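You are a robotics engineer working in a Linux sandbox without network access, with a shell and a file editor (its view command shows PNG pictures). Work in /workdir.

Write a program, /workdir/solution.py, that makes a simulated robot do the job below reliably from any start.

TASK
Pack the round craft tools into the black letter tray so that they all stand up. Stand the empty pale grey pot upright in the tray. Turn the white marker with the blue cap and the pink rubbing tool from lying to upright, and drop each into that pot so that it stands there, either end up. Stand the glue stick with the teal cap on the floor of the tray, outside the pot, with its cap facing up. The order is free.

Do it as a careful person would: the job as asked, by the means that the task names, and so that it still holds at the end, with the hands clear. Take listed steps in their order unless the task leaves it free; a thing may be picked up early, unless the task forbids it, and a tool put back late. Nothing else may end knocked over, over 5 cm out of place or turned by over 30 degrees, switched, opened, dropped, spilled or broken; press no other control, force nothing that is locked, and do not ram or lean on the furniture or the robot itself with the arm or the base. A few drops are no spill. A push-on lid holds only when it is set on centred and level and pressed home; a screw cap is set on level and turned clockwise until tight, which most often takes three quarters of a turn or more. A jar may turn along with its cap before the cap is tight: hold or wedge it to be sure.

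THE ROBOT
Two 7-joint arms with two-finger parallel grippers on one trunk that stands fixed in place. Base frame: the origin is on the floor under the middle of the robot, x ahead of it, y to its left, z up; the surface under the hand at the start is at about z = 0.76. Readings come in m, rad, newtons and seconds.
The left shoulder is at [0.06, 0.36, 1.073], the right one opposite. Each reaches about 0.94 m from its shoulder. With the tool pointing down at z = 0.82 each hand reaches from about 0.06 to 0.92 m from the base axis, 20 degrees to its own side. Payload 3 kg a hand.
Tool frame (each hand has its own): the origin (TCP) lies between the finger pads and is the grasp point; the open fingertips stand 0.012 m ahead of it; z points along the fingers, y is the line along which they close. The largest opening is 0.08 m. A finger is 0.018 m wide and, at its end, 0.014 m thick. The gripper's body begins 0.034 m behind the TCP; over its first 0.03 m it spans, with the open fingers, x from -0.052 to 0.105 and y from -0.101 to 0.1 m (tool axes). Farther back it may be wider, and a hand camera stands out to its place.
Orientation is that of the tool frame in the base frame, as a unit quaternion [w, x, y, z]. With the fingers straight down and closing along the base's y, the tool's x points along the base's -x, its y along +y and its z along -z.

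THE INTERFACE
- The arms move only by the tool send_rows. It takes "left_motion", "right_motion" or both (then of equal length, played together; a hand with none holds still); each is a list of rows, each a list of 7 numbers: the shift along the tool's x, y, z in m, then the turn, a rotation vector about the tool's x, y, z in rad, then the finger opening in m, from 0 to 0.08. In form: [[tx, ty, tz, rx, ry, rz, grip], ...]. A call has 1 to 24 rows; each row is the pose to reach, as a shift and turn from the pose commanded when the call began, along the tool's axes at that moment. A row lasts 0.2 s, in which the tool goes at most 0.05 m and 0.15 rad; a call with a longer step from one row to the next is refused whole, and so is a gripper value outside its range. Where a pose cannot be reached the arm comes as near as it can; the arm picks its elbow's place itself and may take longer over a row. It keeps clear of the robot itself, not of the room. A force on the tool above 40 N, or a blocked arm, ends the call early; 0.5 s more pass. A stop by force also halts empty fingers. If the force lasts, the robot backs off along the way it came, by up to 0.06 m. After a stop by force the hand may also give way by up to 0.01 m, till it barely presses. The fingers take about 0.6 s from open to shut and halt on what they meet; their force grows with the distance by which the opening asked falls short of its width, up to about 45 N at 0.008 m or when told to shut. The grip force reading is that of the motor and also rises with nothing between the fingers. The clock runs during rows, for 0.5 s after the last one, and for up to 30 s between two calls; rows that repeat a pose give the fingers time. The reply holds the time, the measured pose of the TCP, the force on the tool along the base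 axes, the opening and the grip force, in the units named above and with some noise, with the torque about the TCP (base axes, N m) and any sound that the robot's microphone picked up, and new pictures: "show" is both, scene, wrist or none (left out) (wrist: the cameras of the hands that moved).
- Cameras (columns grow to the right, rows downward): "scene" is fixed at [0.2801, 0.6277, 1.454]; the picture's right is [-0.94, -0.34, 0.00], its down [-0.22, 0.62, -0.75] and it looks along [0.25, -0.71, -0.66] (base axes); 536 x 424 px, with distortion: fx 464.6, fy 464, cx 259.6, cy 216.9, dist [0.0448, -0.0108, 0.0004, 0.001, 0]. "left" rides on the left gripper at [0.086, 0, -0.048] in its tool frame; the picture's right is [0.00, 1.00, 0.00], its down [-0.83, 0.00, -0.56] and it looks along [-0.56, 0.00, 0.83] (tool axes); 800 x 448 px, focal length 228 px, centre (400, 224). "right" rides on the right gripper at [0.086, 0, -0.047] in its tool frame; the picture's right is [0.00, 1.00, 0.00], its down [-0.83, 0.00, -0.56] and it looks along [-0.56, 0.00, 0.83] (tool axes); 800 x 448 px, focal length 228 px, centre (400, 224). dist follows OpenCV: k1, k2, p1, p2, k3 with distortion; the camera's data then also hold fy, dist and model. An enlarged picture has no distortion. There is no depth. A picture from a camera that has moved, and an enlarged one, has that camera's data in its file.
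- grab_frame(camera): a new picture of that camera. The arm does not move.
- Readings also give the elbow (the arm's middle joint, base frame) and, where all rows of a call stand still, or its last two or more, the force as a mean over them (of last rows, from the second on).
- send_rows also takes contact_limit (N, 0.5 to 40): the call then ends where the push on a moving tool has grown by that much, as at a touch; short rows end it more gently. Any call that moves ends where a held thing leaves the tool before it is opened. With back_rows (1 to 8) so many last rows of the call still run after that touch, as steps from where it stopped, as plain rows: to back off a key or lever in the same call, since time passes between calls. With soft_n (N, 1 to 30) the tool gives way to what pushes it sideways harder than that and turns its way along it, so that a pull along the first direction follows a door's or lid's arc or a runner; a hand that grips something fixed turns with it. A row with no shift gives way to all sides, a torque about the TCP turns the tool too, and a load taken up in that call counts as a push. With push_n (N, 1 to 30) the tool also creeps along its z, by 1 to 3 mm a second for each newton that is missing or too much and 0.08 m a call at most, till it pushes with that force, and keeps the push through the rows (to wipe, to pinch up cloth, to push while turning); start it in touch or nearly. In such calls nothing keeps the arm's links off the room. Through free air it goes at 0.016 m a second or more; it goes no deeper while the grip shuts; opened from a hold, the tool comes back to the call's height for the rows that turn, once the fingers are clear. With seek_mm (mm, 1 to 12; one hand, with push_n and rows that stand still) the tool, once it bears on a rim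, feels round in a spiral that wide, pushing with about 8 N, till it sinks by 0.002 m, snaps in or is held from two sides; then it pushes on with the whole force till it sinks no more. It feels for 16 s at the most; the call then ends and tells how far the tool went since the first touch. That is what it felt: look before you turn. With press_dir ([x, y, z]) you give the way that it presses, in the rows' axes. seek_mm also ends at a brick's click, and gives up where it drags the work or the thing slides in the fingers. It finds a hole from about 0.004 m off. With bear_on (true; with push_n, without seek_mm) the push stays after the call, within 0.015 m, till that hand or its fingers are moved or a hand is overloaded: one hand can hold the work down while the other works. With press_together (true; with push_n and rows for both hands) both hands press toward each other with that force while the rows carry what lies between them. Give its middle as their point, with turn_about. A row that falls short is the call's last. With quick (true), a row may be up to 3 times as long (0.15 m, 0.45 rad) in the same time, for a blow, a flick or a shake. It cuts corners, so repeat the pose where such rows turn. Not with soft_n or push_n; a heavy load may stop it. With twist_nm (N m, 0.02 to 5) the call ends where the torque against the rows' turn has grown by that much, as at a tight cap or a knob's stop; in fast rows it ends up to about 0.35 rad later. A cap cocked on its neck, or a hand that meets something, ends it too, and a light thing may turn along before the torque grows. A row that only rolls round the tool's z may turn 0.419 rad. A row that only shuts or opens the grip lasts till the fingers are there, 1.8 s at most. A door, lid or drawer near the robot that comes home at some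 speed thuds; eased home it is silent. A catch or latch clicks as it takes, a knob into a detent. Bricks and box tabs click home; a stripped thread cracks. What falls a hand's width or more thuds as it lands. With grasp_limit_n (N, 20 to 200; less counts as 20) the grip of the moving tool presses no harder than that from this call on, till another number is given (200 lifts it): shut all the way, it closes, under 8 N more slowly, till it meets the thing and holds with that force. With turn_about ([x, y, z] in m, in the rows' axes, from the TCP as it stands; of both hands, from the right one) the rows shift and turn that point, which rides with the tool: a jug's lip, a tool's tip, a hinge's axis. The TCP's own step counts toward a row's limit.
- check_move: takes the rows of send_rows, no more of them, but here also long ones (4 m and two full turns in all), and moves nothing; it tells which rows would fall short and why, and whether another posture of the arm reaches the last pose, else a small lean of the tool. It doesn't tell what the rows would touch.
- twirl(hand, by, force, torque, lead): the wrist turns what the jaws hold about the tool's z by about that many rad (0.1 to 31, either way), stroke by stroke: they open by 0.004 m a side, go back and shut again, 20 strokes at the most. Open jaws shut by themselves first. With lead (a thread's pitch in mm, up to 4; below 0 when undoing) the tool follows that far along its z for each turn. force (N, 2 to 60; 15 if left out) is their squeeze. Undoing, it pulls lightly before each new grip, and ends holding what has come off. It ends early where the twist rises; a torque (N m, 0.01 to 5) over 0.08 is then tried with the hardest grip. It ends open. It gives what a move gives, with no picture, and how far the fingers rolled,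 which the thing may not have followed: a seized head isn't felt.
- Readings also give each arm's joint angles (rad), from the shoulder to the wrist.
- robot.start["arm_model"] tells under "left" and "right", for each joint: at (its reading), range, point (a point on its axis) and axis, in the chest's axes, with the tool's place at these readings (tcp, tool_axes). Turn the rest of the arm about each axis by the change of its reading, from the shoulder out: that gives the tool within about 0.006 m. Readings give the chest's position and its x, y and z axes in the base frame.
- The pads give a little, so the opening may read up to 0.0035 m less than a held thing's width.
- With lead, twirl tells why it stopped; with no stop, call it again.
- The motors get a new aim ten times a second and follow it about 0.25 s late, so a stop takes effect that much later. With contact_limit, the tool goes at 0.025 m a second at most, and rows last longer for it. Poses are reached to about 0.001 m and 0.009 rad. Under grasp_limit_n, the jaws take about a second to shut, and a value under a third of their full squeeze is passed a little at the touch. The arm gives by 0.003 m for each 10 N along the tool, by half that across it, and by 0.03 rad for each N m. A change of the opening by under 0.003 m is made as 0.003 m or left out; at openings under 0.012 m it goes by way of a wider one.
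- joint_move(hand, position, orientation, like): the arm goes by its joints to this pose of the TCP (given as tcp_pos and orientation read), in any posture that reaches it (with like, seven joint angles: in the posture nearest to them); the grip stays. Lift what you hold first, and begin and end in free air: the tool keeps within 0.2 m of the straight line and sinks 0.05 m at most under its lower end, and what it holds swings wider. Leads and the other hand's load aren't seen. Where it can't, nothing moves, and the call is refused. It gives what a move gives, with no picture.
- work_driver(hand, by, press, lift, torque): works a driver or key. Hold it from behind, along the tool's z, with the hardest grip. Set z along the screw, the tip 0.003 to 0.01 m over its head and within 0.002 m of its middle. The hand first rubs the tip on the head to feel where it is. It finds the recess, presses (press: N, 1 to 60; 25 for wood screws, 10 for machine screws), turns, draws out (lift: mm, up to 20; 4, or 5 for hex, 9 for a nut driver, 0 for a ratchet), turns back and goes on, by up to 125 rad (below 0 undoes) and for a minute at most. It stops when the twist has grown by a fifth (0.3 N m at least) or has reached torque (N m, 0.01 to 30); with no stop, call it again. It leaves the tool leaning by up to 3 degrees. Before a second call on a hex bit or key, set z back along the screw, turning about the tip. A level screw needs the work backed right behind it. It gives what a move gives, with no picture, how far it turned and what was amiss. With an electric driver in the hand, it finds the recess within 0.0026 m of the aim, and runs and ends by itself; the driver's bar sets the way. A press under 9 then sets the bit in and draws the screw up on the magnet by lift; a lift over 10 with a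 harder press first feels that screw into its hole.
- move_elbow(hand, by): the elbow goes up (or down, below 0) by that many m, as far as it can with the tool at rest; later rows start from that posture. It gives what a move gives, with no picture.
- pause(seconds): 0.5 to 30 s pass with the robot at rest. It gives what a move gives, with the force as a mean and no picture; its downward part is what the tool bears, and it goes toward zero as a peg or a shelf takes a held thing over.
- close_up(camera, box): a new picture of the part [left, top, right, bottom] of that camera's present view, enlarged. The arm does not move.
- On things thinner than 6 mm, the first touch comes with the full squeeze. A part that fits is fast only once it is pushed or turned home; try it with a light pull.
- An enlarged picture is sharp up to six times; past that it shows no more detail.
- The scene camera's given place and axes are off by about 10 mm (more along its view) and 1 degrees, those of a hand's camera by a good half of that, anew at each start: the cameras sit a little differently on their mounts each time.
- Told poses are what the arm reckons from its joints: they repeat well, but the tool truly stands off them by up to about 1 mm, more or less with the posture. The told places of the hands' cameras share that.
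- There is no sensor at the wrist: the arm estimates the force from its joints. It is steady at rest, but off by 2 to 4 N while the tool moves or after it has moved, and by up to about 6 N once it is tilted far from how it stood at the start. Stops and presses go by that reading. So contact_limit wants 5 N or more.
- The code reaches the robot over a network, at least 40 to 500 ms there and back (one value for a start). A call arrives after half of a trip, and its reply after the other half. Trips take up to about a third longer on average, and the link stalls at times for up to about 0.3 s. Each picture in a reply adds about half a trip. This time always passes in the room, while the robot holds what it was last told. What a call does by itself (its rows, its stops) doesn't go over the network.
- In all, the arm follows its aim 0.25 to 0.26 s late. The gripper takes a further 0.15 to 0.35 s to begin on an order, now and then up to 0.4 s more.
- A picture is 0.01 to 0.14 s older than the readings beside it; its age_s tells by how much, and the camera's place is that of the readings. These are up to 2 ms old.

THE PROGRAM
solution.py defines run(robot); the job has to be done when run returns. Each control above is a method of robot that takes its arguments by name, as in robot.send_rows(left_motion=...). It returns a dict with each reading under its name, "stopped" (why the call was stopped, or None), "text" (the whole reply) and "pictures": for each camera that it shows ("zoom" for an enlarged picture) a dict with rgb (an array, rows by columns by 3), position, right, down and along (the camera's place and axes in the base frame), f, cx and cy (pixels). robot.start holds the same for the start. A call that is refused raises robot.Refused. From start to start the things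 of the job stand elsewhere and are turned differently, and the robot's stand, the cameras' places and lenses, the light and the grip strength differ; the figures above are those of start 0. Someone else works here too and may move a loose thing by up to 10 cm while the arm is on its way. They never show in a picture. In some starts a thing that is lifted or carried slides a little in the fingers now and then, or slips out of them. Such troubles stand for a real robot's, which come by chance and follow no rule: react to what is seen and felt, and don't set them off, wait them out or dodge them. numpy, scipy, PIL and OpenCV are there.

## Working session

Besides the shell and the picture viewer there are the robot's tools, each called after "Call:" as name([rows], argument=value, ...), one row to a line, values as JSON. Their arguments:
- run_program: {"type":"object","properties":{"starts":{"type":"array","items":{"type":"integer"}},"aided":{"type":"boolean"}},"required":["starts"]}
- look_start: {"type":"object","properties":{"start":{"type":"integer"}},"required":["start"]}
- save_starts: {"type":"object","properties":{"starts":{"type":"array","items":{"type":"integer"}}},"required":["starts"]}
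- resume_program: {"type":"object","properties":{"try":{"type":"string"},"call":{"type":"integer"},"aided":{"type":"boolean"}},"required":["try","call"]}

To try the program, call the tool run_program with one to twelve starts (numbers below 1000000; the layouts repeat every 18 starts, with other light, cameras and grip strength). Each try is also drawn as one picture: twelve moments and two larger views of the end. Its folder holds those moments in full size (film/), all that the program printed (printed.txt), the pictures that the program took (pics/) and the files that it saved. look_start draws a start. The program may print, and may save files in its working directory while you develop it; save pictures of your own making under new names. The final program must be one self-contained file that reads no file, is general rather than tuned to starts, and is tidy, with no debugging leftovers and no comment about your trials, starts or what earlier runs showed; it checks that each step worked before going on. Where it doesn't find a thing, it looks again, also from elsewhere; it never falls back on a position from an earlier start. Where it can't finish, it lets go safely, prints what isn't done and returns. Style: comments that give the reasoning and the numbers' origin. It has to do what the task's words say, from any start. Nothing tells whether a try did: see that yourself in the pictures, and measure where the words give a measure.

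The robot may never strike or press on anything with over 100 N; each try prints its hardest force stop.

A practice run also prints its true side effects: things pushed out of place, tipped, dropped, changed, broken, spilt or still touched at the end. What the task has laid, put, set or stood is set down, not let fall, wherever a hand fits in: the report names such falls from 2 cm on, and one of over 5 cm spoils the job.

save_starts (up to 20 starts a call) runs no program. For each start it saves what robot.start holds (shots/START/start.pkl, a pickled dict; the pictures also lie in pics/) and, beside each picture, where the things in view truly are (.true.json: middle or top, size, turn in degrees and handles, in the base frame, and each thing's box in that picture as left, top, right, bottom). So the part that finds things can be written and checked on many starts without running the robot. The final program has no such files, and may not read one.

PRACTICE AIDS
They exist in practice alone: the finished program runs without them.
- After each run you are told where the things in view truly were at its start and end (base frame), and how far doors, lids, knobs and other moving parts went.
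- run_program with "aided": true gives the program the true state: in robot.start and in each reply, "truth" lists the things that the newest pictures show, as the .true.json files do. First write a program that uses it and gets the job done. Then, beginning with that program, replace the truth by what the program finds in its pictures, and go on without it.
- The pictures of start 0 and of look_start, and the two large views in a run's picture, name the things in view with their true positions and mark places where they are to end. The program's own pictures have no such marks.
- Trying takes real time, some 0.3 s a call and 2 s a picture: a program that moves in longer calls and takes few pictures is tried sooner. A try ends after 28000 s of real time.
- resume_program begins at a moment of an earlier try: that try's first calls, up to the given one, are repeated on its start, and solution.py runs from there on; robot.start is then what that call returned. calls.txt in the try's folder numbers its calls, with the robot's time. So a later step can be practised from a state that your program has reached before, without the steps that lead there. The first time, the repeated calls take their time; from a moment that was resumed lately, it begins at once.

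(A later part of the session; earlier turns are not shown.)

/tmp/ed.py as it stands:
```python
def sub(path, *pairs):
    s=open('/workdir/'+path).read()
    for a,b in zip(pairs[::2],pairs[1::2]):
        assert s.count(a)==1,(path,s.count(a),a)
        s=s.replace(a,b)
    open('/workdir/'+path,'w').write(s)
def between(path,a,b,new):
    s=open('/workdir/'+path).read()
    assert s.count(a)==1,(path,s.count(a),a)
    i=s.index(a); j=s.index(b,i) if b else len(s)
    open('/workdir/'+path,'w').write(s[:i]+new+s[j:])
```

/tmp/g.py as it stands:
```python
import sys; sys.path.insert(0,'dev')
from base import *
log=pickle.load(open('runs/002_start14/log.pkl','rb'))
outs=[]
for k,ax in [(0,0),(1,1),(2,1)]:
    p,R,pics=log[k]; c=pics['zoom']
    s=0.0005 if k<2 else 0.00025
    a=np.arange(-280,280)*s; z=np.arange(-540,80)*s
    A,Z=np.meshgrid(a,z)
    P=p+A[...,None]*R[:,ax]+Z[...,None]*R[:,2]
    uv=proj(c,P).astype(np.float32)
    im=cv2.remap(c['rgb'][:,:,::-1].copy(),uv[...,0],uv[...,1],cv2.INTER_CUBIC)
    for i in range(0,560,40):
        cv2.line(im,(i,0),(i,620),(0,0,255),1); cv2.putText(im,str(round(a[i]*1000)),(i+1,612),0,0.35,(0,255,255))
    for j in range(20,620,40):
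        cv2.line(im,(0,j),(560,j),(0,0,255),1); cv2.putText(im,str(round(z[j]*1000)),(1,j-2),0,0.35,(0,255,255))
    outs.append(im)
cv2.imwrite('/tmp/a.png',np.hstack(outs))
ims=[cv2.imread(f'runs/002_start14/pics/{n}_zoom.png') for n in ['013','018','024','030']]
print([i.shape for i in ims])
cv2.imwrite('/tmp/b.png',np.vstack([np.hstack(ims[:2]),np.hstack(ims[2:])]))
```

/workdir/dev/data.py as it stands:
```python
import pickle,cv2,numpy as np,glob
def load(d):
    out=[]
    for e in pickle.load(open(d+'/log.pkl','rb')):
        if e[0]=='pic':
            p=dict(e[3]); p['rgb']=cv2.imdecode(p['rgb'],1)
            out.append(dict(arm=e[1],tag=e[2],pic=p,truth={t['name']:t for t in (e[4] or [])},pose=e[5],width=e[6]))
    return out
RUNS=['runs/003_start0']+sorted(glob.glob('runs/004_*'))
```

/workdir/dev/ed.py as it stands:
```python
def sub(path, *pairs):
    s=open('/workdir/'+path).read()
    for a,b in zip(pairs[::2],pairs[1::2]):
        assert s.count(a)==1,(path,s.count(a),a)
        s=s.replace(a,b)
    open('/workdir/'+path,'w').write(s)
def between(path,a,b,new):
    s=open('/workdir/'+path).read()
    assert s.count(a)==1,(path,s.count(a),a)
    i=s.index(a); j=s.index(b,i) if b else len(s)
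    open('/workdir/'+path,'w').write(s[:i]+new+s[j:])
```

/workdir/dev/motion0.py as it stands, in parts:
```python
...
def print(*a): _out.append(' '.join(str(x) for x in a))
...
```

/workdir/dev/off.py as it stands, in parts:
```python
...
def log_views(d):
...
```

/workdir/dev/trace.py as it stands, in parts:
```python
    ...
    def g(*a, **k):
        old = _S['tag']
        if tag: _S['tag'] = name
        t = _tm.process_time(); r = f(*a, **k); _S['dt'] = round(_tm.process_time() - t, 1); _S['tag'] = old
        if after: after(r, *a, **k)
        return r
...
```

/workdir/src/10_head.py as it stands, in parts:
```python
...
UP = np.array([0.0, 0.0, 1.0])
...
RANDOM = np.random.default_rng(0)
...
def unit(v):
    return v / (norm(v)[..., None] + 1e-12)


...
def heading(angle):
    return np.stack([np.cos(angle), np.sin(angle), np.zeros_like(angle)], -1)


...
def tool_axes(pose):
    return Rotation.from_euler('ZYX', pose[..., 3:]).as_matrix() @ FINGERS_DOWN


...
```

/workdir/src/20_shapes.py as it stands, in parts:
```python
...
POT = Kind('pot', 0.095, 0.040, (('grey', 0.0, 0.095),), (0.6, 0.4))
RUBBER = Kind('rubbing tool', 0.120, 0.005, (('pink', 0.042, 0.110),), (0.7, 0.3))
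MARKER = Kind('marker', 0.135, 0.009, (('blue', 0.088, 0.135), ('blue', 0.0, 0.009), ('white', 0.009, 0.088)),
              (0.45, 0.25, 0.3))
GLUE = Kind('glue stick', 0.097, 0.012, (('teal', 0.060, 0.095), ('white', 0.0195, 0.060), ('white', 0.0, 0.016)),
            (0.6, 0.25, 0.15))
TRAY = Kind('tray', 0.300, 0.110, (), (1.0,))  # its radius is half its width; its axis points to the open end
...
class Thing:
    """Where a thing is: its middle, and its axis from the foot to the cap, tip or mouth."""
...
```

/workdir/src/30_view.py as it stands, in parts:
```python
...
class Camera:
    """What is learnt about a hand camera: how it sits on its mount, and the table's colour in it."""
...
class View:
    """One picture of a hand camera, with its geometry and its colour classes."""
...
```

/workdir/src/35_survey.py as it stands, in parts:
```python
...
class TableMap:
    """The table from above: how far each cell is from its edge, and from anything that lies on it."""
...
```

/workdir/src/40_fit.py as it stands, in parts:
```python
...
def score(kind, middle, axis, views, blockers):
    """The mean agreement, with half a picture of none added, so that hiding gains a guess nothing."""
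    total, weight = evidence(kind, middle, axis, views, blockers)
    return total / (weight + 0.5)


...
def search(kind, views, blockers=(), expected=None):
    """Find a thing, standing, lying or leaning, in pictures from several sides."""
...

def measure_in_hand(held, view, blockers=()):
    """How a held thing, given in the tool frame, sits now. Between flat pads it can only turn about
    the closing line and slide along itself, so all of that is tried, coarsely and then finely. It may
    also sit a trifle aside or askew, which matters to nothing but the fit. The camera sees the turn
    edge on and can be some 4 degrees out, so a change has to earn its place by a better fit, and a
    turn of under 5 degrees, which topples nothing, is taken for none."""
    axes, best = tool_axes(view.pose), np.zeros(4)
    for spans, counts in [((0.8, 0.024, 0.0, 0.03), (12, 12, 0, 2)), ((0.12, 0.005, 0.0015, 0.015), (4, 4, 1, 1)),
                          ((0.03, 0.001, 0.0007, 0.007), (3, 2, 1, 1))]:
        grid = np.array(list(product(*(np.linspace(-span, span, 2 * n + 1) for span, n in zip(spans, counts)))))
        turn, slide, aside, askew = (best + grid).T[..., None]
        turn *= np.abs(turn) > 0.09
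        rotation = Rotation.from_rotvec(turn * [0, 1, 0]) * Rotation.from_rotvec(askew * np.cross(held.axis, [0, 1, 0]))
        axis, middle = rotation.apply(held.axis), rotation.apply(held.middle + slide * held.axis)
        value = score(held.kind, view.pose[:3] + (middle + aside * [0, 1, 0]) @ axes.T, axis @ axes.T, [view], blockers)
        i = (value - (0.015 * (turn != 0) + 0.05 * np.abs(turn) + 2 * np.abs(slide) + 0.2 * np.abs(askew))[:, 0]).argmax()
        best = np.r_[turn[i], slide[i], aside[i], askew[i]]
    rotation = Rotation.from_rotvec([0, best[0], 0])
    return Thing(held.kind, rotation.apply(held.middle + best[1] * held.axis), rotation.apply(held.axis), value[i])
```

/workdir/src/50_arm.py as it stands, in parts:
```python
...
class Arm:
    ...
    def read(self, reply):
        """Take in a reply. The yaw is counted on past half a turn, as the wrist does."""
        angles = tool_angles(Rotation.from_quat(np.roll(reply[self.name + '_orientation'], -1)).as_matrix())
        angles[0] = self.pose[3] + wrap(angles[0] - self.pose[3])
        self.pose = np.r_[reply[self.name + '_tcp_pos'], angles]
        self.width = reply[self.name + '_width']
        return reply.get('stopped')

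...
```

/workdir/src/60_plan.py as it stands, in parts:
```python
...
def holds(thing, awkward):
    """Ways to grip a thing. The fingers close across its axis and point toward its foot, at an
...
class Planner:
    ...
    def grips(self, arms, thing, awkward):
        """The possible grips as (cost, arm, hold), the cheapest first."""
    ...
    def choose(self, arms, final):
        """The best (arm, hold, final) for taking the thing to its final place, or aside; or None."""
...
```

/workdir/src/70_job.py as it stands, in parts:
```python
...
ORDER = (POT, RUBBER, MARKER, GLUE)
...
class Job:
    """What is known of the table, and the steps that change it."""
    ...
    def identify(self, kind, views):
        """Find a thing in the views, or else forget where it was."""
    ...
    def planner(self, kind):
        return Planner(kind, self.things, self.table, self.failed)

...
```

View /tmp/a.png

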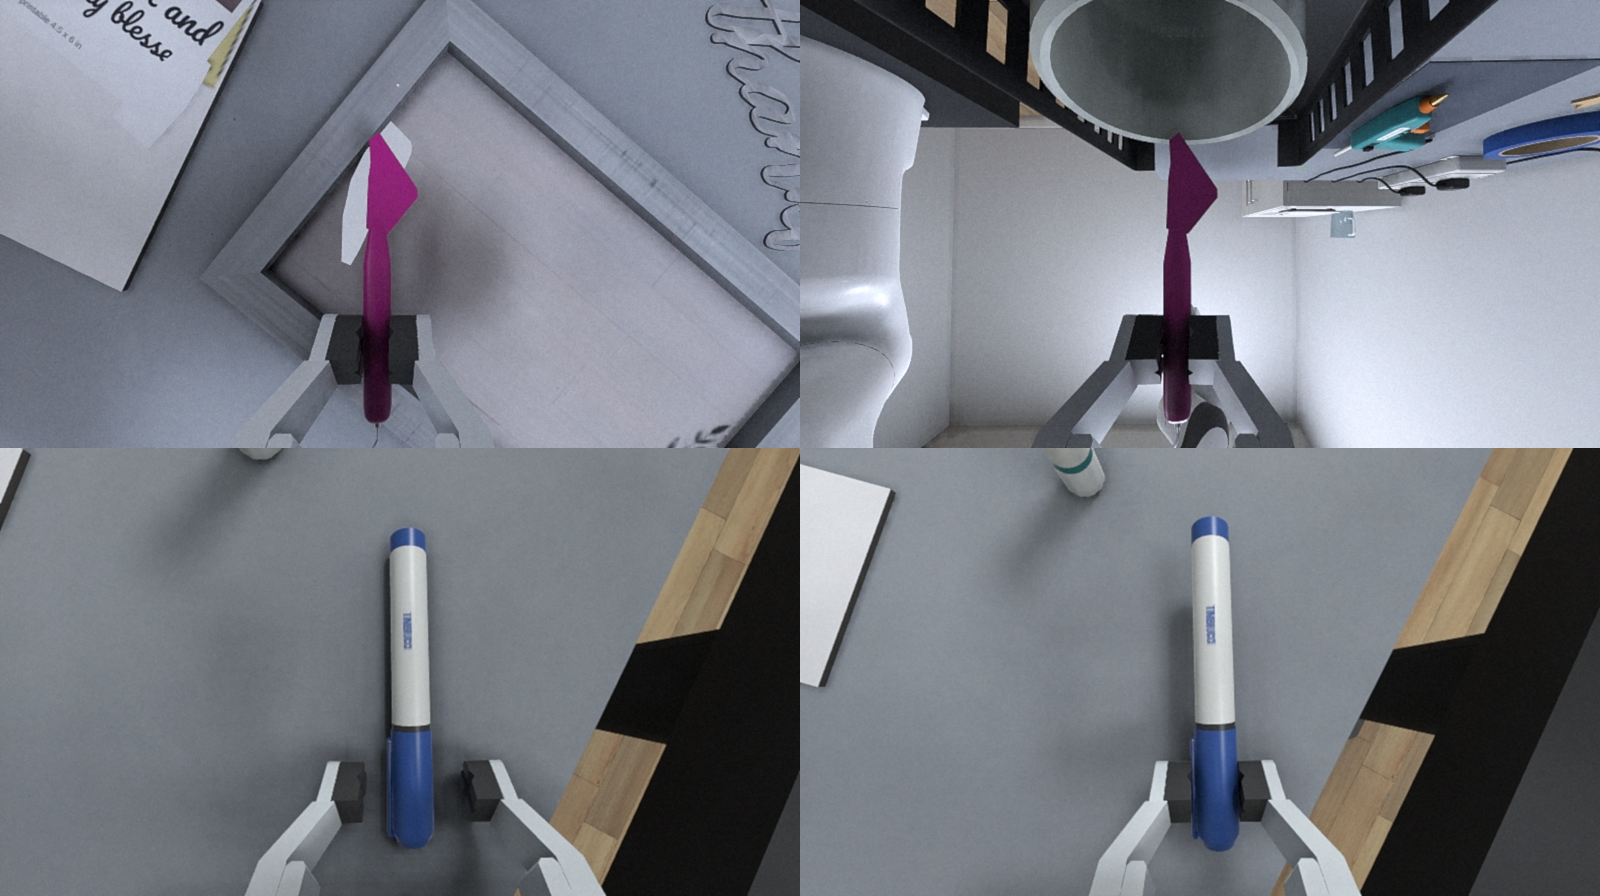

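```bash
cd /workdir && cat > dev/inhand3.py <<'E'
exec(open('dev/off.py').read())
for f in sorted(glob.glob('src/[56]*.py')): exec(compile(open(f).read(),f,'exec'))
import re,os
if not os.path.exists('/tmp/ih.pkl'):
    out=[]
    for d in sorted(glob.glob('runs/01[0-3]*')):
        rows=[];cost=None
        for l in open(d+'/out.txt'):
            m=re.search(r'(CHOOSE|ASIDE) rubbing.*, ([.\d]+)\)$',l)
            if m: cost=float(m[2])
            m=re.search(r'#(\d+) inhand d \[.*?\] ([.\d]+) rub .*? tilt (\d+) yaw.*ERR.* tilt (\d+)',l)
            if m and cost==.05: rows.append((int(m[1]),float(m[2]),int(m[3]),90-int(m[4])))
        V=log_views(d)
        for r in rows[:4]:
            v=V[r[0]]; out.append((d[5:],r,dict(rgb=v.rgb,position=v.told_place,right=v.told_axes[:,0],down=v.told_axes[:,1],along=v.told_axes[:,2],f=v.focal,cx=v.centre[0]+.5,cy=v.centre[1]+.5),v.camera.mount,v.camera.table_colour,v.pose,v.width))
        del V
    pickle.dump(out,open('/tmp/ih.pkl','wb'))
held=[h for h in holds(Thing(RUBBER,np.array([.6,0,.765]),heading(np.array(0.))),False) if abs(h.cost-.05)<1e-3][0].held
def items():
    for d,r,p,m,t,pose,w in pickle.load(open('/tmp/ih.pkl','rb')):
        c=Camera(); c.mount=m; c.table_colour=t; yield d,r,View(p,c,pose,w)
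def profile(view,ups):
    axes=tool_axes(view.pose); T=np.arange(-5,6)*.06
    grid=np.array(list(product(T,np.arange(-8,9)*.0005,[-.0006,0,.0006],[-.015,0,.015],ups)))
    turn,slide,aside,askew,up=grid.T[...,None]; n=np.cross(held.axis,[0,1,0])
    rotation = Rotation.from_rotvec(turn * [0, 1, 0]) * Rotation.from_rotvec(askew * n)
    axis, middle = rotation.apply(held.axis), rotation.apply(held.middle + slide * held.axis+up*n)
    value = score(held.kind, view.pose[:3] + (middle + aside * [0, 1, 0]) @ axes.T, axis @ axes.T, [view], ()).reshape(len(T),-1)
    return value.max(1),grid.reshape(len(T),-1,5)[5,value[5].argmax()]
if __name__=='__main__':
  A=[];B=[];G=[]
  for d,r,v in items():
    a,_=profile(v,[0]); b,g=profile(v,np.arange(-3,4)*.001); A.append(a-a[5]);B.append(b-b[5]);G.append(g)
    if r[1] or (b-b[5]).max()>.015: print(d,r,((a-a[5])*100).round().astype(int),((b-b[5])*100).round().astype(int),g[[1,4]]*1000)
  print(len(A),np.mean(A,0),np.mean(B,0),np.mean(G,0)*1000,np.std(G,0)*1000,sep='\n')
E
python dev/inhand3.py
```

```text
010_start42 (23, 0.0, 9, 11) [-23 -16 -11  -4  -1   0   1   1   1 -10 -10] [-19 -16  -7  -1  -1   0   1   2   1  -6 -10] [-1. -3.]
010_start57 (23, 0.0, 90, 88) [-24 -19 -13  -8   0   0   1   2   1  -8 -10] [-20 -20 -10  -5   0   0   1   2   1  -5  -8] [0. 3.]
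010_start57 (31, 0.0, 89, 89) [-25 -19 -13  -4  -1   0   1   2  -7 -10 -12] [-21 -17  -8  -1  -1   0   1   2  -4  -9 -10] [0.5 0. ]
010_start58 (31, 0.14, 98, 88) [-23 -17 -11  -1   0   0   1   3   2  -8  -9] [-24 -17 -10  -2   0   0   1   2   2  -5  -9] [ 0. -3.]
011_start47 (42, 0.0, 85, 87) [-20 -20 -18 -10  -2   0   4   4   4   2  -5] [-24 -23 -21  -9  -2   0   3   3   1  -2  -9] [-0.5  3. ]
011_start47 (55, 0.0, 89, 90) [-23 -23 -16  -7   0   0   1   2  -2  -7 -10] [-25 -25 -17  -9  -1   0   1   2  -3  -8 -10] [1. 2.]
011_start47 (85, 0.0, 89, -89) [-24 -24 -21 -10   0   0   1   2  -3  -8 -10] [-24 -24 -16  -9  -1   0   1   2   1  -6  -9] [-1.5 -1. ]
012_start49 (22, 0.0, 85, 87) [-21 -20 -13  -6  -1   0   1   2  -3  -6 -11] [-20 -15  -8  -1  -1   0   1   2   1  -6 -11] [0.5 0. ]
012_start51 (22, 0.0, 85, 87) [-20 -20 -13  -7   1   0   1   2  -2  -4 -11] [-21 -15  -9  -3   0   0   1   2   1  -5 -10] [1. 2.]
012_start53 (22, 0.14, 93, 87) [-27 -25 -17  -8  -1   0   1   1  -6 -11 -13] [-27 -20 -13  -3  -2   0   1   1  -3 -11 -12] [ 0.5 -1. ]
012_start54 (22, 0.0, 85, 87) [-22 -22 -17  -9  -2   0   1   2   0   1  -1] [-24 -23 -15  -8  -3   0   2   1   1   0  -2] [0. 3.]
012_start55 (33, 0.0, 10, 12) [-23 -20 -13  -7   0   0   1   1  -3  -7  -9] [-20 -20  -8  -4   0   0   1   2   0  -3  -9] [-0.5 -1. ]
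012_start56 (22, 0.0, 85, 87) [-23 -16 -11  -3   0   0   1   2  -3  -7  -8] [-23 -15  -8  -1   0   0   1   2  -2  -7  -8] [ 1.5 -1. ]
012_start60 (37, 0.0, 10, 11) [-20 -21 -13  -7  -1   0   1   1   1  -9 -10] [-20 -15  -8  -1  -1   0   1   2   1  -7  -9] [ 0. -1.]
012_start63 (22, 0.0, 84, 87) [-25 -24 -16  -8  -1   0   1   2  -1  -9 -10] [-24 -18 -12  -3  -1   0   1   2   0  -8 -10] [-0.5 -2. ]
012_start63 (23, 0.0, 10, 13) [-23 -23 -13  -6   0   0   1   1  -1 -10 -11] [-22 -18 -11  -2   0   0   1   2   0  -6 -11] [0.5 1. ]
012_start76 (22, 0.0, 86, 87) [-21 -20 -15  -7  -1   0   1   2  -2  -2 -10] [-21 -20 -11  -6  -1   0   1   2   2  -2  -9] [0.5 2. ]
012_start76 (23, 0.0, 10, 11) [-18 -17 -12  -6  -1   0   2   3  -3  -3  -9] [-19 -19 -12  -4  -1   0   1   2   0  -4 -10] [1. 3.]
013_start73 (40, 0.12, 78, 76) [ -5   3   4   4   4   0   0   1 -11 -13 -14] [ -8  -1   3   2   1   0  -3  -3 -11 -16 -18] [ 4. -3.]
013_start73 (57, 0.0, 90, 89) [-25 -22 -14  -2  -1   0   0   1  -6 -10 -11] [-25 -18 -10  -2   0   0   1   2  -5  -5 -10] [ 0.5 -1. ]
013_start79 (22, 0.0, 85, 87) [-22 -20 -13  -7   0   0   2   2  -3  -9 -10] [-21 -19 -12  -4  -1   0   1   2   2  -8 -10] [-0.5 -1. ]
013_start79 (23, 0.0, 10, 12) [-20 -19 -12  -7   0   0   1   2  -4 -10 -11] [-19 -16  -8  -2   0   0   2   2   0 -10 -10] [ 0. -1.]
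013_start82 (31, 0.2, 97, 84) [-20 -19 -13  -6  -5   0   2   1   0  -6  -8] [-21 -19 -13  -6  -1   0   1   2  -1  -2  -8] [1.5 3. ]
013_start82 (32, 0.0, 10, -1) [-28 -23 -16  -8  -1   0   1   2  -2   0  -9] [-25 -22 -15  -8  -1   0   2   2   2  -1  -8] [-1.5 -1. ]
013_start83 (22, 0.0, 85, 87) [-26 -26 -15  -8   0   0   2   1  -2  -8  -9] [-28 -23 -15  -4   0   0   1   2  -2  -6 -10] [-1. -3.]
013_start83 (23, 0.13, 2, 12) [-26 -25 -15  -7   0   0   0   1   1  -9  -9] [-27 -22 -15  -8  -1   0   1   1   0  -8 -11] [-1.5 -3. ]
013_start83 (24, 0.1, 4, 19) [-4 -4 -3 -2 -1  0  1  2  2 -1 -2] [-7 -3 -2 -1 -1  0  0  0  0  0 -4] [-0.5 -3. ]
013_start83 (25, 0.0, 10, 25) [ 1  1 -2 -2  0  0  0  1  2  0 -1] [ 0  0 -1  0  0  0  1  2  1  0 -2] [-1. -3.]
013_start91 (70, 0.0, 88, 90) [-23 -16  -9  -4  -1   0   1   0  -6  -9 -10] [-23 -14  -6   0   1   0   1   2  -4  -3  -9] [ 0.5 -3. ]
013_start91 (71, 0.0, 90, 89) [-23 -16  -9  -2  -1   0   1  -1  -6  -9 -10] [-23 -12  -4   0   1   0   1   2  -4  -4  -9] [3. 1.]
77
[-0.215 -0.172 -0.109 -0.04  -0.007  0.     0.01   0.012 -0.04  -0.081 -0.099]
[-0.209 -0.16  -0.086 -0.026 -0.006  0.     0.009  0.011 -0.023 -0.072 -0.099]
[ 0.     0.695 -0.109 -5.065 -0.623]
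[ 0.     1.233  0.471 10.705  2.052]
```

```bash
cd /workdir && grep -H "inhand" runs/01[0-3]*/out.txt | tr -s ' ' | grep -v " rub " | grep -v "\] 0.0 " | cut -c6-190; grep -h inhand runs/01[0-3]*/out.txt | wc -l; grep -A12 "#22 inhand" runs/013_start83/out.txt | tr -s ' ' | cut -c1-170
```

```text
010_start42/out.txt: 309.1 #46 inhand d [ 1. -0. -9.] 0.22 mar [ 0.482 -0.365 0.814] tilt 79 yaw 59 sc 0.36 ERR [-1 -3 10] tilt 87 z [0.793, 0.815]
010_start42/out.txt: 327.4 #47 inhand d [ 0. 0. 13.] 0.27 mar [0.565 0.029 0.787] tilt 105 yaw -45 sc 0.42 ERR [ 0 -1 0] tilt 71 z [0.76, 0.814]
010_start42/out.txt: 439.1 #65 inhand d [-8. 0. -0.] 0.17 mar [ 0.467 -0.251 0.946] tilt 180 yaw 149 sc 0.36 ERR [-2 1 -5] tilt 93 z [0.883, 1.02]
010_start62/out.txt: 253.1 #39 inhand d [ 2. 0. -12.] 0.28 mar [ 0.496 -0.273 0.815] tilt 106 yaw -168 sc 0.24 ERR [-5 -1 14] tilt 159 z [0.788, 0.813]
010_start62/out.txt: 443.6 #66 inhand d [-4. -0. 0.] 0.18 glu [ 0.491 -0.001 0.801] tilt 100 yaw 15 sc 0.43 ERR [-1 0 2] tilt 93 z [0.779, 0.819]
011_start46/out.txt: 528.5 #86 inhand d [-1. 0. -1.] 0.09 mar [ 0.421 -0.191 0.805] tilt 83 yaw -126 sc 0.39 ERR [-1 0 1] tilt 110 z [0.792, 0.817]
011_start47/out.txt: 612.4 #111 inhand d [-8. 0. -0.] 0.1 glu [ 0.549 -0.301 0.806] tilt 91 yaw 81 sc 0.29 ERR [-1 -3 1] tilt 90 z [0.793, 0.818]
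011_start48/out.txt: 446.4 #84 inhand d [ 3. -0. 1.] 0.09 mar [0.59 0.191 0.8 ] tilt 85 yaw -30 sc 0.41 ERR [-3 0 2] tilt 141 z [0.784, 0.813]
011_start75/out.txt: 427.1 #80 inhand d [ -1. 0. -14.] 0.31 mar [ 0.518 -0.393 0.817] tilt 106 yaw 106 sc 0.30 ERR [-4 4 14] tilt 122 z [0.789, 0.818]
011_start75/out.txt: 734.6 #132 inhand d [-2. -0. 2.] 0.09 glu [ 0.582 -0.129 0.8 ] tilt 95 yaw -15 sc 0.42 ERR [-1 0 1] tilt 92 z [0.78, 0.818]
012_start49/out.txt: 225.1 #40 inhand d [-6. 0. 3.] 0.2 glu [0.374 0.041 0.842] tilt 11 yaw -90 sc 0.26 ERR [-1 10 4] tilt 0 z [0.79, 0.887]
012_start60/out.txt: 318.7 #54 inhand d [ 2. 0. -3.] 0.09 glu [0.306 0.056 0.839] tilt 5 yaw 108 sc 0.26 ERR [-1 1 0] tilt 0 z [0.79, 0.887]
013_start80/out.txt: 266.5 #48 inhand d [-1. 0. 10.] 0.16 mar [ 0.522 -0.282 0.946] tilt 175 yaw 82 sc 0.39 ERR [ 2 2 -2] tilt 92 z [0.88, 1.015]
013_start91/out.txt: 231.6 #43 inhand d [-4. -0. 5.] 0.13 mar [ 0.486 -0.429 0.942] tilt 177 yaw -30 sc 0.39 ERR [ 0 1 -1] tilt 84 z [0.875, 1.011]
013_start91/out.txt: 280.2 #52 inhand d [ 1. -0. -3.] 0.11 glu [0.418 0.067 0.841] tilt 6 yaw 101 sc 0.24 ERR [1 0 2] tilt 1 z [0.79, 0.887]
473
 128.1 #22 inhand d [-2. -0. -1.] 0.0 rub [0.815 0.131 0.801] tilt 85 yaw -141 sc 0.46 ERR [-4 3 -1] tilt 3 z [0.794, 0.81]
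 128.1 carry 29 top 0.966 goal [ 0.56 -0.182 0.862 -2.356 -0.75 0. ]
 135.8 #23 inhand d [3. 0. 7.] 0.13 rub [ 0.554 -0.187 0.925] tilt 2 yaw -142 sc 0.50 ERR [-5 2 -8] tilt 78 z [0.873, 0.993]
 135.8 #23 track pot [ 0.564 -0.18 0.811] tilt 0 yaw 0 sc 0.44 ERR [-1 -1 0] tilt 0 z [0.764, 0.859] was 0.38/0.57
 135.8 carry 3 top 0.888 goal [ 0.559 -0.183 0.862 -2.356 -0.617 0. ]
 137.7 #24 inhand d [-2. 0. 3.] 0.1 rub [ 0.555 -0.188 0.857] tilt 4 yaw -136 sc 0.36 ERR [-6 0 -9] tilt 71 z [0.807, 0.925]
 137.7 #24 track pot [ 0.564 -0.18 0.811] tilt 0 yaw 0 sc 0.34 ERR [-1 -1 0] tilt 0 z [0.764, 0.859] was 0.34/0.65
 137.7 carry 3 top 0.89 goal [ 0.559 -0.183 0.864 -2.356 -0.513 0. ]
 139.4 #25 inhand d [-0. -0. -0.] 0.0 rub [ 0.556 -0.185 0.859] tilt 10 yaw -135 sc 0.37 ERR [-6 2 -9] tilt 65 z [0.811, 0.924]
 139.4 #25 track pot [ 0.565 -0.179 0.811] tilt 0 yaw 0 sc 0.40 ERR [0 0 0] tilt 0 z [0.764, 0.859] was 0.53/0.96
 144.0 lower True -0.2
 163.2 #29 search pot [ 0.564 -0.178 0.811] tilt 0 yaw 0 sc 0.74 ERR [-1 1 0] tilt 0 z [0.764, 0.859] seen 3
 163.2 #29 search rub [ 0.558 -0.191 0.821] tilt 21 yaw -119 sc 0.56 ERR [ 4 2 -1] tilt 103 z [0.762, 0.882] seen 4
```

```bash
cd /workdir && cat dev/inhand2.py; grep -A7 "#40 inhand" runs/012_start49/out.txt | tr -s ' ' | cut -c1-150; grep -B3 -A5 "#48 inhand" runs/013_start80/out.txt | tr -s ' ' | cut -c1-150;  grep -B2 -A5 "#43 inhand" runs/013_start91/out.txt | tr -s ' ' | cut -c1-150
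```

```text
"""in-hand measure on the first look after a lift, where the truth is simple"""
exec(open('dev/off.py').read())
import os
K={k.name:k for k in (RUBBER,MARKER,GLUE)}
if not os.path.exists('/tmp/held2.pkl'):
    H=[]
    for d in sorted(glob.glob('runs/00[678]*')+glob.glob('runs/01*')):
        L=pickle.load(open(d+'/log.pkl','rb'))
        for i,e in enumerate(L[:-1]):
            if e[2]=='' and e[6]>.008:
                k=RUBBER if e[6]<.012 else MARKER if e[6]<.02 else GLUE
                a,b=(next((t for t in x[4] if t['name']==NAMES[k.name]),None) for x in (L[i-1],e))
                if a and b and abs(np.diff(a['foot_top_z'])-np.diff(b['foot_top_z']))<.004: H.append((d[5:]+'#%d'%i,k.name,b,[e,L[-1]]))
    pickle.dump(H,open('/tmp/held2.pkl','wb'))
R={}
for d,kn,tr,L in pickle.load(open('/tmp/held2.pkl','rb')):
    pickle.dump(L,open('/tmp/log.pkl','wb')); v=log_views('/tmp')[0]; k=K[kn]; h=np.diff(tr['foot_top_z'])[0]
    if k is RUBBER or (k is MARKER and h>.04): continue
    ax=UP if h>.09 else tool_axes(v.pose)@[1,0,0]*LEVEL
    if h<.09: y=tool_axes(v.pose)[:,1]; ax=unit(np.cross(y,UP))
    c=[Thing(k,np.array(tr['centre']),s*ax).into(v.pose) for s in (1,-1)]
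    for t in c: t.middle[1]=0
    best=max(c,key=lambda t:score(k,t.out_of(v.pose).middle,t.out_of(v.pose).axis,[v],())[0]); slope=round(np.degrees(np.arccos(abs(best.axis[2])))/30)*30
    for turn,slide in [(0,0),(10,0),(-20,.005)]:
        Q=Rotation.from_rotvec([0,np.radians(turn),0]); t0=time.time()
        r=measure_in_hand(Thing(k,Q.apply(best.middle+slide*best.axis),Q.apply(best.axis)),v); dt=time.time()-t0
        ang=np.degrees(np.arcsin(np.cross(best.axis,r.axis)[1]))
        if turn==0 and abs(ang)>4: print(d,kn,slope,round(ang),end='; ')
        R.setdefault((kn,'up' if h>.09 else 'roll' if abs(v.pose[5])>.1 else 'lie'),{}).setdefault(turn,[]).append(ang)
print(round(dt,2),'s')
for key,D in R.items(): print(key,len(D[0]),*('| rms %.1f max %.0f'%(np.sqrt(np.mean(np.square(a))),np.abs(a).max()) for a in D.values()))
 225.1 #40 inhand d [-6. 0. 3.] 0.2 glu [0.374 0.041 0.842] tilt 11 yaw -90 sc 0.26 ERR [-1 10 4] tilt 0 z [0.79, 0.887]
 225.1 carry 20 top 0.956 goal [ 0.44 -0.28 0.844 1.571 -0.725 0. ]
 230.3 #41 inhand d [ 0. -0. 0.] 0.0 glu [ 0.44 -0.28 0.84] tilt 0 yaw 119 sc 0.34 ERR [-1 12 2] tilt 12 z [0.787, 0.889]
 234.8 STOP stopped in row 8 (right hand): the force on the tool changed by as muc short by [ 0.001 0.001 0.013 -0.004 0.002 -0.002] {'step': 0.0015, 
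 234.8 lower True 2.9
 249.3 #45 search pot [ 0.535 -0.208 0.812] tilt 0 yaw 0 sc 0.66 ERR [0 1 1] tilt 0 z [0.764, 0.859] seen 3
 249.3 #45 search glu [ 0.439 -0.3 0.813] tilt 0 yaw 0 sc 0.66 ERR [0 1 1] tilt 0 z [0.764, 0.861] seen 4
 249.3 done: ['pot', 'rub', 'mar', 'glu']
 257.9 grip 0.016 None
 259.2 #47 inhand d [0. 0. 0.] 0.0 mar [0.5 0.058 0.798] tilt 90 yaw -124 sc 0.47 ERR [ 1 0 -1] tilt 2 z [0.789, 0.808]
 259.2 carry 28 top 0.998 goal [ 0.52 -0.293 0.886 1.309 -0.855 0. ]
 266.5 #48 inhand d [-1. 0. 10.] 0.16 mar [ 0.522 -0.282 0.946] tilt 175 yaw 82 sc 0.39 ERR [ 2 2 -2] tilt 92 z [0.88, 1.015]
 266.5 #48 track pot [ 0.539 -0.299 0.811] tilt 0 yaw 0 sc 0.68 ERR [0 3 0] tilt 0 z [0.764, 0.859] was 0.20/0.33
 266.5 carry 3 top 1.005 goal [ 0.52 -0.293 0.893 1.309 -0.692 0. ]
 268.2 #49 inhand d [0. 0. 0.] 0.0 mar [ 0.521 -0.289 0.952] tilt 176 yaw -96 sc 0.40 ERR [ 2 2 -2] tilt 83 z [0.886, 1.022]
 268.2 #49 track pot [ 0.538 -0.299 0.811] tilt 0 yaw 0 sc 0.33 ERR [-1 3 0] tilt 0 z [0.764, 0.859] was 0.27/0.41
 276.2 lower True 0.0
 221.4 #42 inhand d [ 0. -0. 0.] 0.0 mar [0.457 0.202 0.8 ] tilt 90 yaw -39 sc 0.45 ERR [1 0 1] tilt 1 z [0.79, 0.808]
 221.4 carry 42 top 0.998 goal [ 0.49 -0.431 0.886 2.618 -0.75 0. ]
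 231.6 #43 inhand d [-4. -0. 5.] 0.13 mar [ 0.486 -0.429 0.942] tilt 177 yaw -30 sc 0.39 ERR [ 0 1 -1] tilt 84 z [0.875, 1.011]
 231.6 #43 track pot [ 0.506 -0.44 0.812] tilt 0 yaw 0 sc 0.32 ERR [0 1 1] tilt 0 z [0.764, 0.859] was 0.27/0.38
 231.6 carry 3 top 1.0 goal [ 0.494 -0.433 0.887 2.618 -0.617 0. ]
 233.2 #44 inhand d [ 1. -0. 1.] 0.0 mar [ 0.497 -0.434 0.944] tilt 170 yaw -28 sc 0.41 ERR [ 1 1 -1] tilt 77 z [0.878, 1.013]
 233.2 #44 track pot [ 0.505 -0.44 0.812] tilt 0 yaw 0 sc 0.40 ERR [-1 1 1] tilt 0 z [0.764, 0.859] was 0.39/0.52
 240.8 lower True -0.3
```

```bash
cd /workdir && rm -f /tmp/held2.pkl && sed -i "s/glob.glob('runs\/00\[678\]\*')+//" dev/inhand2.py && for g in 0.015 0.035; do sed "s/0.015 \* (turn != 0)/$g * (turn != 0)/" src/40_fit.py > /tmp/40_$g.py; sed "s#^import os#import os; exec(open('/tmp/40_$g.py').read())#" dev/inhand2.py > /tmp/ih_$g.py; python /tmp/ih_$g.py; done
```

```text
010_start59#47 marker 90 -7; 0.1 s
('marker', 'lie') 53 | rms 0.0 max 0 | rms 2.2 max 10 | rms 3.4 max 20
('marker', 'roll') 8 | rms 2.4 max 7 | rms 5.9 max 10 | rms 4.0 max 7
('glue stick', 'up') 33 | rms 0.0 max 0 | rms 2.8 max 10 | rms 5.5 max 20
('glue stick', 'roll') 8 | rms 0.0 max 0 | rms 3.9 max 10 | rms 3.4 max 8
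('glue stick', 'lie') 9 | rms 0.0 max 0 | rms 1.3 max 3 | rms 2.2 max 6
0.1 s
('marker', 'lie') 53 | rms 0.0 max 0 | rms 2.2 max 10 | rms 3.4 max 20
('marker', 'roll') 8 | rms 0.0 max 0 | rms 5.9 max 10 | rms 4.0 max 7
('glue stick', 'up') 33 | rms 0.0 max 0 | rms 6.4 max 10 | rms 8.6 max 20
('glue stick', 'roll') 8 | rms 0.0 max 0 | rms 3.9 max 10 | rms 3.4 max 8
('glue stick', 'lie') 9 | rms 0.0 max 0 | rms 1.3 max 3 | rms 2.2 max 6
```

```bash
cd /workdir && cp src/40_fit.py /tmp/40_old.py && python - <<'E'
exec(open('dev/ed.py').read())
between('src/40_fit.py','def measure_in_hand(',None,'''def measure_in_hand(held, view, blockers=()):
    """How a held thing, given in the tool frame, sits now. Between flat pads it can only turn about
    the closing line and slide along itself. It may also sit a trifle high, aside or askew, which
    matters to nothing but the fit. The camera sees the turn edge on, from the thickness alone, and
    can be 5 degrees out, on the thin rubbing tool 14. So a turn has to be more, and to fit better."""
    axes, closing = tool_axes(view.pose), np.array([0.0, 1.0, 0.0])
    square = np.cross(held.axis, closing)

    def seat(changes):
        turn, slide, high, aside, askew = changes.T[..., None]
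        rotation = Rotation.from_rotvec(turn * closing) * Rotation.from_rotvec(askew * square)
        return rotation.apply(held.middle + slide * held.axis + high * square + aside * closing), rotation.apply(held.axis)

    def fit(most_turn):
        spread = np.array([0.1 * most_turn, 0.003, 0.003, 0.0015, 0.02])
        changes = RANDOM.uniform(-1, 1, (1500, 5)) * np.r_[most_turn, 0.024, spread[2:]]
        for size in np.geomspace(1, 0.1, 7):
            middle, axis = seat(changes)
            value = (score(held.kind, view.pose[:3] + middle @ axes.T, axis @ axes.T, [view], blockers)
                     - np.abs(changes) @ [0.05, 2, 6, 2, 0.2])  # of equal fits, the least change
            best = changes[np.argsort(-value)[:10]]
            changes = np.vstack([best, best.repeat(25, axis=0) + RANDOM.normal(size=(250, 5)) * size * spread])
        return best[0], value.max()

    (slid, slid_value), (turned, value) = fit(0.0), fit(0.8)
    has_turned = abs(turned[0]) > (0.25 if held.kind is RUBBER else 0.09) and value > slid_value + 0.02
    return Thing(held.kind, *seat((turned if has_turned else slid) * [1, 1, 0, 0, 0]), value)
''')
sub('dev/inhand2.py',"for turn,slide in [(0,0),(10,0),(-20,.005)]:","for turn,slide,up in [(0,0,0),(0,.002,.003),(0,-.002,-.003),(10,0,.001),(-20,.005,0)]:",
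"best.middle+slide*best.axis)","best.middle+slide*best.axis+up*np.cross(best.axis,[0,1,0]))",
".setdefault(turn,[]).append(ang)",".setdefault((turn,up),[]).append(ang); S.append((r.middle@r.axis-best.middle@best.axis)*1000)","R={}","R={};S=[]",
"if turn==0 and abs(ang)>4: print(d,kn,slope,round(ang),end='; ')","pass","print(round(dt,2),'s')","print(round(dt,2),'s slide',np.percentile(S,[1,10,50,90,99]))")
E
sed "s#^import os#import os; exec(open('/tmp/40_old.py').read())#" dev/inhand2.py > /tmp/ih_old.py; python /tmp/ih_old.py; python dev/inhand2.py
cat > /tmp/t.py <<'E'
__name__='x'
exec(open('dev/inhand3.py').read())
R=[]
for d,r,v in items():
    row=[]
    for turn in (0,-20,20):
        Q=Rotation.from_rotvec([0,np.radians(turn),0]); m=measure_in_hand(Thing(RUBBER,Q.apply(held.middle),Q.apply(held.axis)),v)
        row+=[np.degrees(np.arcsin(np.cross(held.axis,m.axis)[1])),(m.middle@m.axis-held.middle@held.axis)*1000]
    R.append(row)
print(np.percentile(R,[0,10,50,90,100],axis=0).round(1))
E
python /tmp/t.py
```

```text
0.1 s slide [-5.115 -2.5   -0.5    2.     4.615]
0.16 s slide [-4.346 -2.095 -0.373  1.217  3.821]
[[-33.8 -12.8 -59.5 -25.8 -12.9  -8.5]
 [  0.   -0.7 -20.  -22.    5.2   4.3]
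 [  0.    0.8   3.4   2.4  20.    7.3]
 [  0.    1.9   6.6   4.2  20.   11.4]
 [  0.    3.4   8.6   5.3  20.   12.4]]Traceback (most recent call last):
  File "/tmp/ih_old.py", line 31, in <module>
    for key,D in R.items(): print(key,len(D[0]),*('| rms %.1f max %.0f'%(np.sqrt(np.mean(np.square(a))),np.abs(a).max()) for a in D.values()))
                                          ~^^^
KeyError: 0
Traceback (most recent call last):
  File "/workdir/dev/inhand2.py", line 31, in <module>
    for key,D in R.items(): print(key,len(D[0]),*('| rms %.1f max %.0f'%(np.sqrt(np.mean(np.square(a))),np.abs(a).max()) for a in D.values()))
                                          ~^^^
KeyError: 0
```

```bash
cd /workdir && sed -i 's/len(D\[0\])/len(D[0,0])/' dev/inhand2.py /tmp/ih_old.py && python - <<'E'
exec(open('dev/ed.py').read())
sub('src/40_fit.py',"changes = RANDOM.uniform(-1, 1, (1500, 5)) * np.r_[most_turn, 0.024, spread[2:]]","changes = RANDOM.triangular(-1, 0, 1, (2500, 5)) * [most_turn, 0.03, 0.0, 0.0, 0.04]","fit(0.8)","fit(1.0)")
E
cat > /tmp/t.py <<'E'
__name__='x'
exec(open('dev/inhand3.py').read())
import dataclasses
IT=list(items())[::2]
for rad in (.005,.0053,.0056):
  RUBBER=dataclasses.replace(RUBBER,radius=rad); held.kind=RUBBER
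  R=[]
  for d,r,v in IT:
    row=[]
    for turn in (0,-20,20):
        Q=Rotation.from_rotvec([0,np.radians(turn),0]); m=measure_in_hand(Thing(RUBBER,Q.apply(held.middle),Q.apply(held.axis)),v)
        row+=[np.degrees(np.arcsin(np.cross(held.axis,m.axis)[1])),(m.middle@m.axis-held.middle@held.axis)*1000]
    R.append(row)
  print(rad,np.mean([profile(v,[-.002,0,.002])[0] for d,r,v in IT],0)); print(np.percentile(R,[0,10,50,90,100],axis=0).round(1).T)
E
python /tmp/t.py; python /tmp/ih_old.py; python dev/inhand2.py
```

```text
0.005 [0.252 0.297 0.367 0.433 0.458 0.464 0.473 0.475 0.44  0.388 0.367]
[[-48.2   0.    0.    0.    0. ]
 [-15.1  -1.2   0.7   1.8   2.6]
 [-48.  -20.    3.4   7.4  10.6]
 [-27.5 -22.6   2.1   4.4   5.3]
 [-10.1  17.   20.   20.   20. ]
 [ -7.7   4.2   8.8  11.4  12.7]]
0.0053 [0.252 0.292 0.359 0.424 0.446 0.452 0.461 0.462 0.425 0.373 0.35 ]
[[-47.7   0.    0.    0.    0. ]
 [-14.8  -1.3   0.7   2.2   3.1]
 [-47.5 -20.   -0.9   8.2   9.5]
 [-27.8 -24.7  -0.1   4.4   4.8]
 [-13.3   5.2  20.   20.   20. ]
 [ -8.6   3.8   7.3  11.5  12.8]]
0.0056 [0.246 0.281 0.347 0.411 0.43  0.434 0.443 0.443 0.406 0.357 0.333]
[[-47.7   0.    0.    0.    0. ]
 [-14.9  -1.4   0.8   2.2   2.8]
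 [-47.8 -20.  -20.    5.4   7.5]
 [-28.8 -26.3 -16.3   3.8   4.7]
 [ -9.   17.1  20.   20.   64.1]
 [ -8.1   4.3   7.2  11.   11.9]]
0.12 s slide [-5.115 -2.5   -0.5    2.     4.615]
('marker', 'lie') 53 | rms 0.0 max 0 | rms 1.1 max 6 | rms 2.2 max 6 | rms 2.4 max 10 | rms 3.4 max 20
('marker', 'roll') 8 | rms 2.4 max 7 | rms 3.7 max 7 | rms 2.2 max 6 | rms 5.1 max 10 | rms 4.0 max 7
('glue stick', 'up') 33 | rms 0.0 max 0 | rms 0.0 max 0 | rms 1.9 max 7 | rms 1.7 max 4 | rms 5.5 max 20
('glue stick', 'roll') 8 | rms 0.0 max 0 | rms 4.7 max 9 | rms 3.6 max 6 | rms 3.9 max 10 | rms 3.4 max 8
('glue stick', 'lie') 9 | rms 0.0 max 0 | rms 0.0 max 0 | rms 3.2 max 7 | rms 2.0 max 3 | rms 2.2 max 6
0.23 s slide [-4.346 -2.054 -0.364  1.47   4.378]
('marker', 'lie') 53 | rms 0.0 max 0 | rms 0.0 max 0 | rms 1.4 max 6 | rms 2.0 max 10 | rms 3.4 max 20
('marker', 'roll') 8 | rms 0.0 max 0 | rms 2.6 max 7 | rms 0.0 max 0 | rms 4.8 max 10 | rms 5.7 max 10
('glue stick', 'up') 33 | rms 0.0 max 0 | rms 0.0 max 0 | rms 0.0 max 0 | rms 1.5 max 4 | rms 7.1 max 20
('glue stick', 'roll') 8 | rms 0.0 max 0 | rms 0.0 max 0 | rms 0.0 max 0 | rms 3.8 max 10 | rms 1.7 max 3
('glue stick', 'lie') 9 | rms 0.0 max 0 | rms 0.0 max 0 | rms 0.0 max 0 | rms 0.9 max 2 | rms 6.7 max 20
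```

```bash
cd /workdir && python - <<'E'
exec(open('dev/ed.py').read())
sub('src/40_fit.py',"has_turned = abs(turned[0]) > (0.25 if held.kind is RUBBER else 0.09) and value > slid_value + 0.02",
"has_turned = abs(turned[0]) > 0.09 and value > slid_value + (0.035 if held.kind is RUBBER else 0.015)",
"""matters to nothing but the fit. The camera sees the turn edge on, from the thickness alone, and
    can be 5 degrees out, on the thin rubbing tool 14. So a turn has to be more, and to fit better.""",
"""matters to nothing but the fit. The camera sees the turn edge on and can be 5 degrees out. So a
    turn has to be more than that and to fit clearly better, above all on the thin rubbing tool.""")
E
sed -i 's/for rad in (.005,.0053,.0056)/for rad in (.005,)/; s/\[::2\]//' /tmp/t.py; python /tmp/t.py;  python dev/inhand2.py
```

```text
0.005 [0.254 0.301 0.368 0.434 0.459 0.464 0.473 0.474 0.439 0.387 0.366]
[[-48.3   0.    0.    0.    0. ]
 [-15.3  -0.8   0.7   1.9   3.5]
 [-48.2 -20.    3.2   7.9  10.5]
 [-27.8 -21.5   2.2   4.3   5. ]
 [-11.5   5.8   8.7  11.6  20. ]
 [ -7.9   2.9   4.6   5.3   7.1]]
0.25 s slide [-4.346 -2.054 -0.364  1.44   4.378]
('marker', 'lie') 53 | rms 0.0 max 0 | rms 0.0 max 0 | rms 1.4 max 6 | rms 2.0 max 10 | rms 3.4 max 20
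('marker', 'roll') 8 | rms 0.0 max 0 | rms 2.6 max 7 | rms 0.0 max 0 | rms 4.8 max 10 | rms 5.7 max 10
('glue stick', 'up') 33 | rms 0.0 max 0 | rms 0.0 max 0 | rms 0.0 max 0 | rms 1.5 max 4 | rms 7.1 max 20
('glue stick', 'roll') 8 | rms 0.0 max 0 | rms 0.0 max 0 | rms 0.0 max 0 | rms 3.8 max 10 | rms 1.7 max 3
('glue stick', 'lie') 9 | rms 0.0 max 0 | rms 0.0 max 0 | rms 0.0 max 0 | rms 0.9 max 2 | rms 0.6 max 1
```

```bash
cd /workdir && cat > dev/state.py <<'E'
"""offline Job from a run's survey"""
exec(open('dev/off.py').read())
for f in sorted(glob.glob('src/[567]*.py')): exec(compile(open(f).read(),f,'exec'))
def job_of(d):
    L=pickle.load(open(d+'/log.pkl','rb'))
    class R: start=L[-1][2]
    j=Job(R); V=log_views(d)[:10]
    for k in (TRAY,)+ORDER: j.identify(k,V)
    j.table=TableMap(V,list(j.things.values())); return j
def show(c): return c and (c[0].name,c[1].pose.round(2).tolist(),round(float(c[1].cost),2))
E
cat > /tmp/t.py <<'E'
exec(open('dev/state.py').read())
j=job_of('runs/013_start73'); T=j.things
print(j.planner(POT).tray_spots)
T[POT]=Thing(POT,np.array([.511,-.446,.8115]),UP)
print('direct',show(j.planner(RUBBER).choose(j.arms,True)))
T[RUBBER]=Thing(RUBBER,np.array([.591,.106,.765]),heading(np.array(0.)))
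p=j.planner(RUBBER); print('aside',show(p.choose(j.arms,True))); print([(round(c,2),a.name,h.pose[3:].round(2)) for c,a,h in p.grips(j.arms,T[RUBBER],False)])
T[MARKER]=Thing(MARKER,np.array([.493,-.435,.835]),unit(np.array([-.18,.11,1])))
print('marker in',show(j.planner(RUBBER).choose(j.arms,True)))
T[GLUE]=Thing(GLUE,np.array([.43,-.531,.812]),UP)
print('glue in',show(j.planner(RUBBER).choose(j.arms,True)))
E
python /tmp/t.py
```

```text
(array([[ 0.485, -0.42 ,  0.764],
       [ 0.485, -0.46 ,  0.764],
       [ 0.45 , -0.415,  0.764],
       [ 0.46 , -0.475,  0.764],
       [ 0.51 , -0.44 ,  0.764],
       [ 0.475, -0.5  ,  0.764],
       [ 0.5  , -0.485,  0.764],
       [ 0.45 , -0.515,  0.764],
       [ 0.465, -0.54 ,  0.764],
       [ 0.49 , -0.525,  0.764]]), array([0.739, 0.865, 0.901, 0.917, 0.935, 0.98 , 1.036, 1.049, 1.102, 1.159]))
direct None
aside None
[(np.float64(0.27), 'left', array([0.  , 0.65, 0.  ])), (np.float64(1.11), 'left', array([0.  , 0.79, 0.  ]))]
marker in None
glue in None
```

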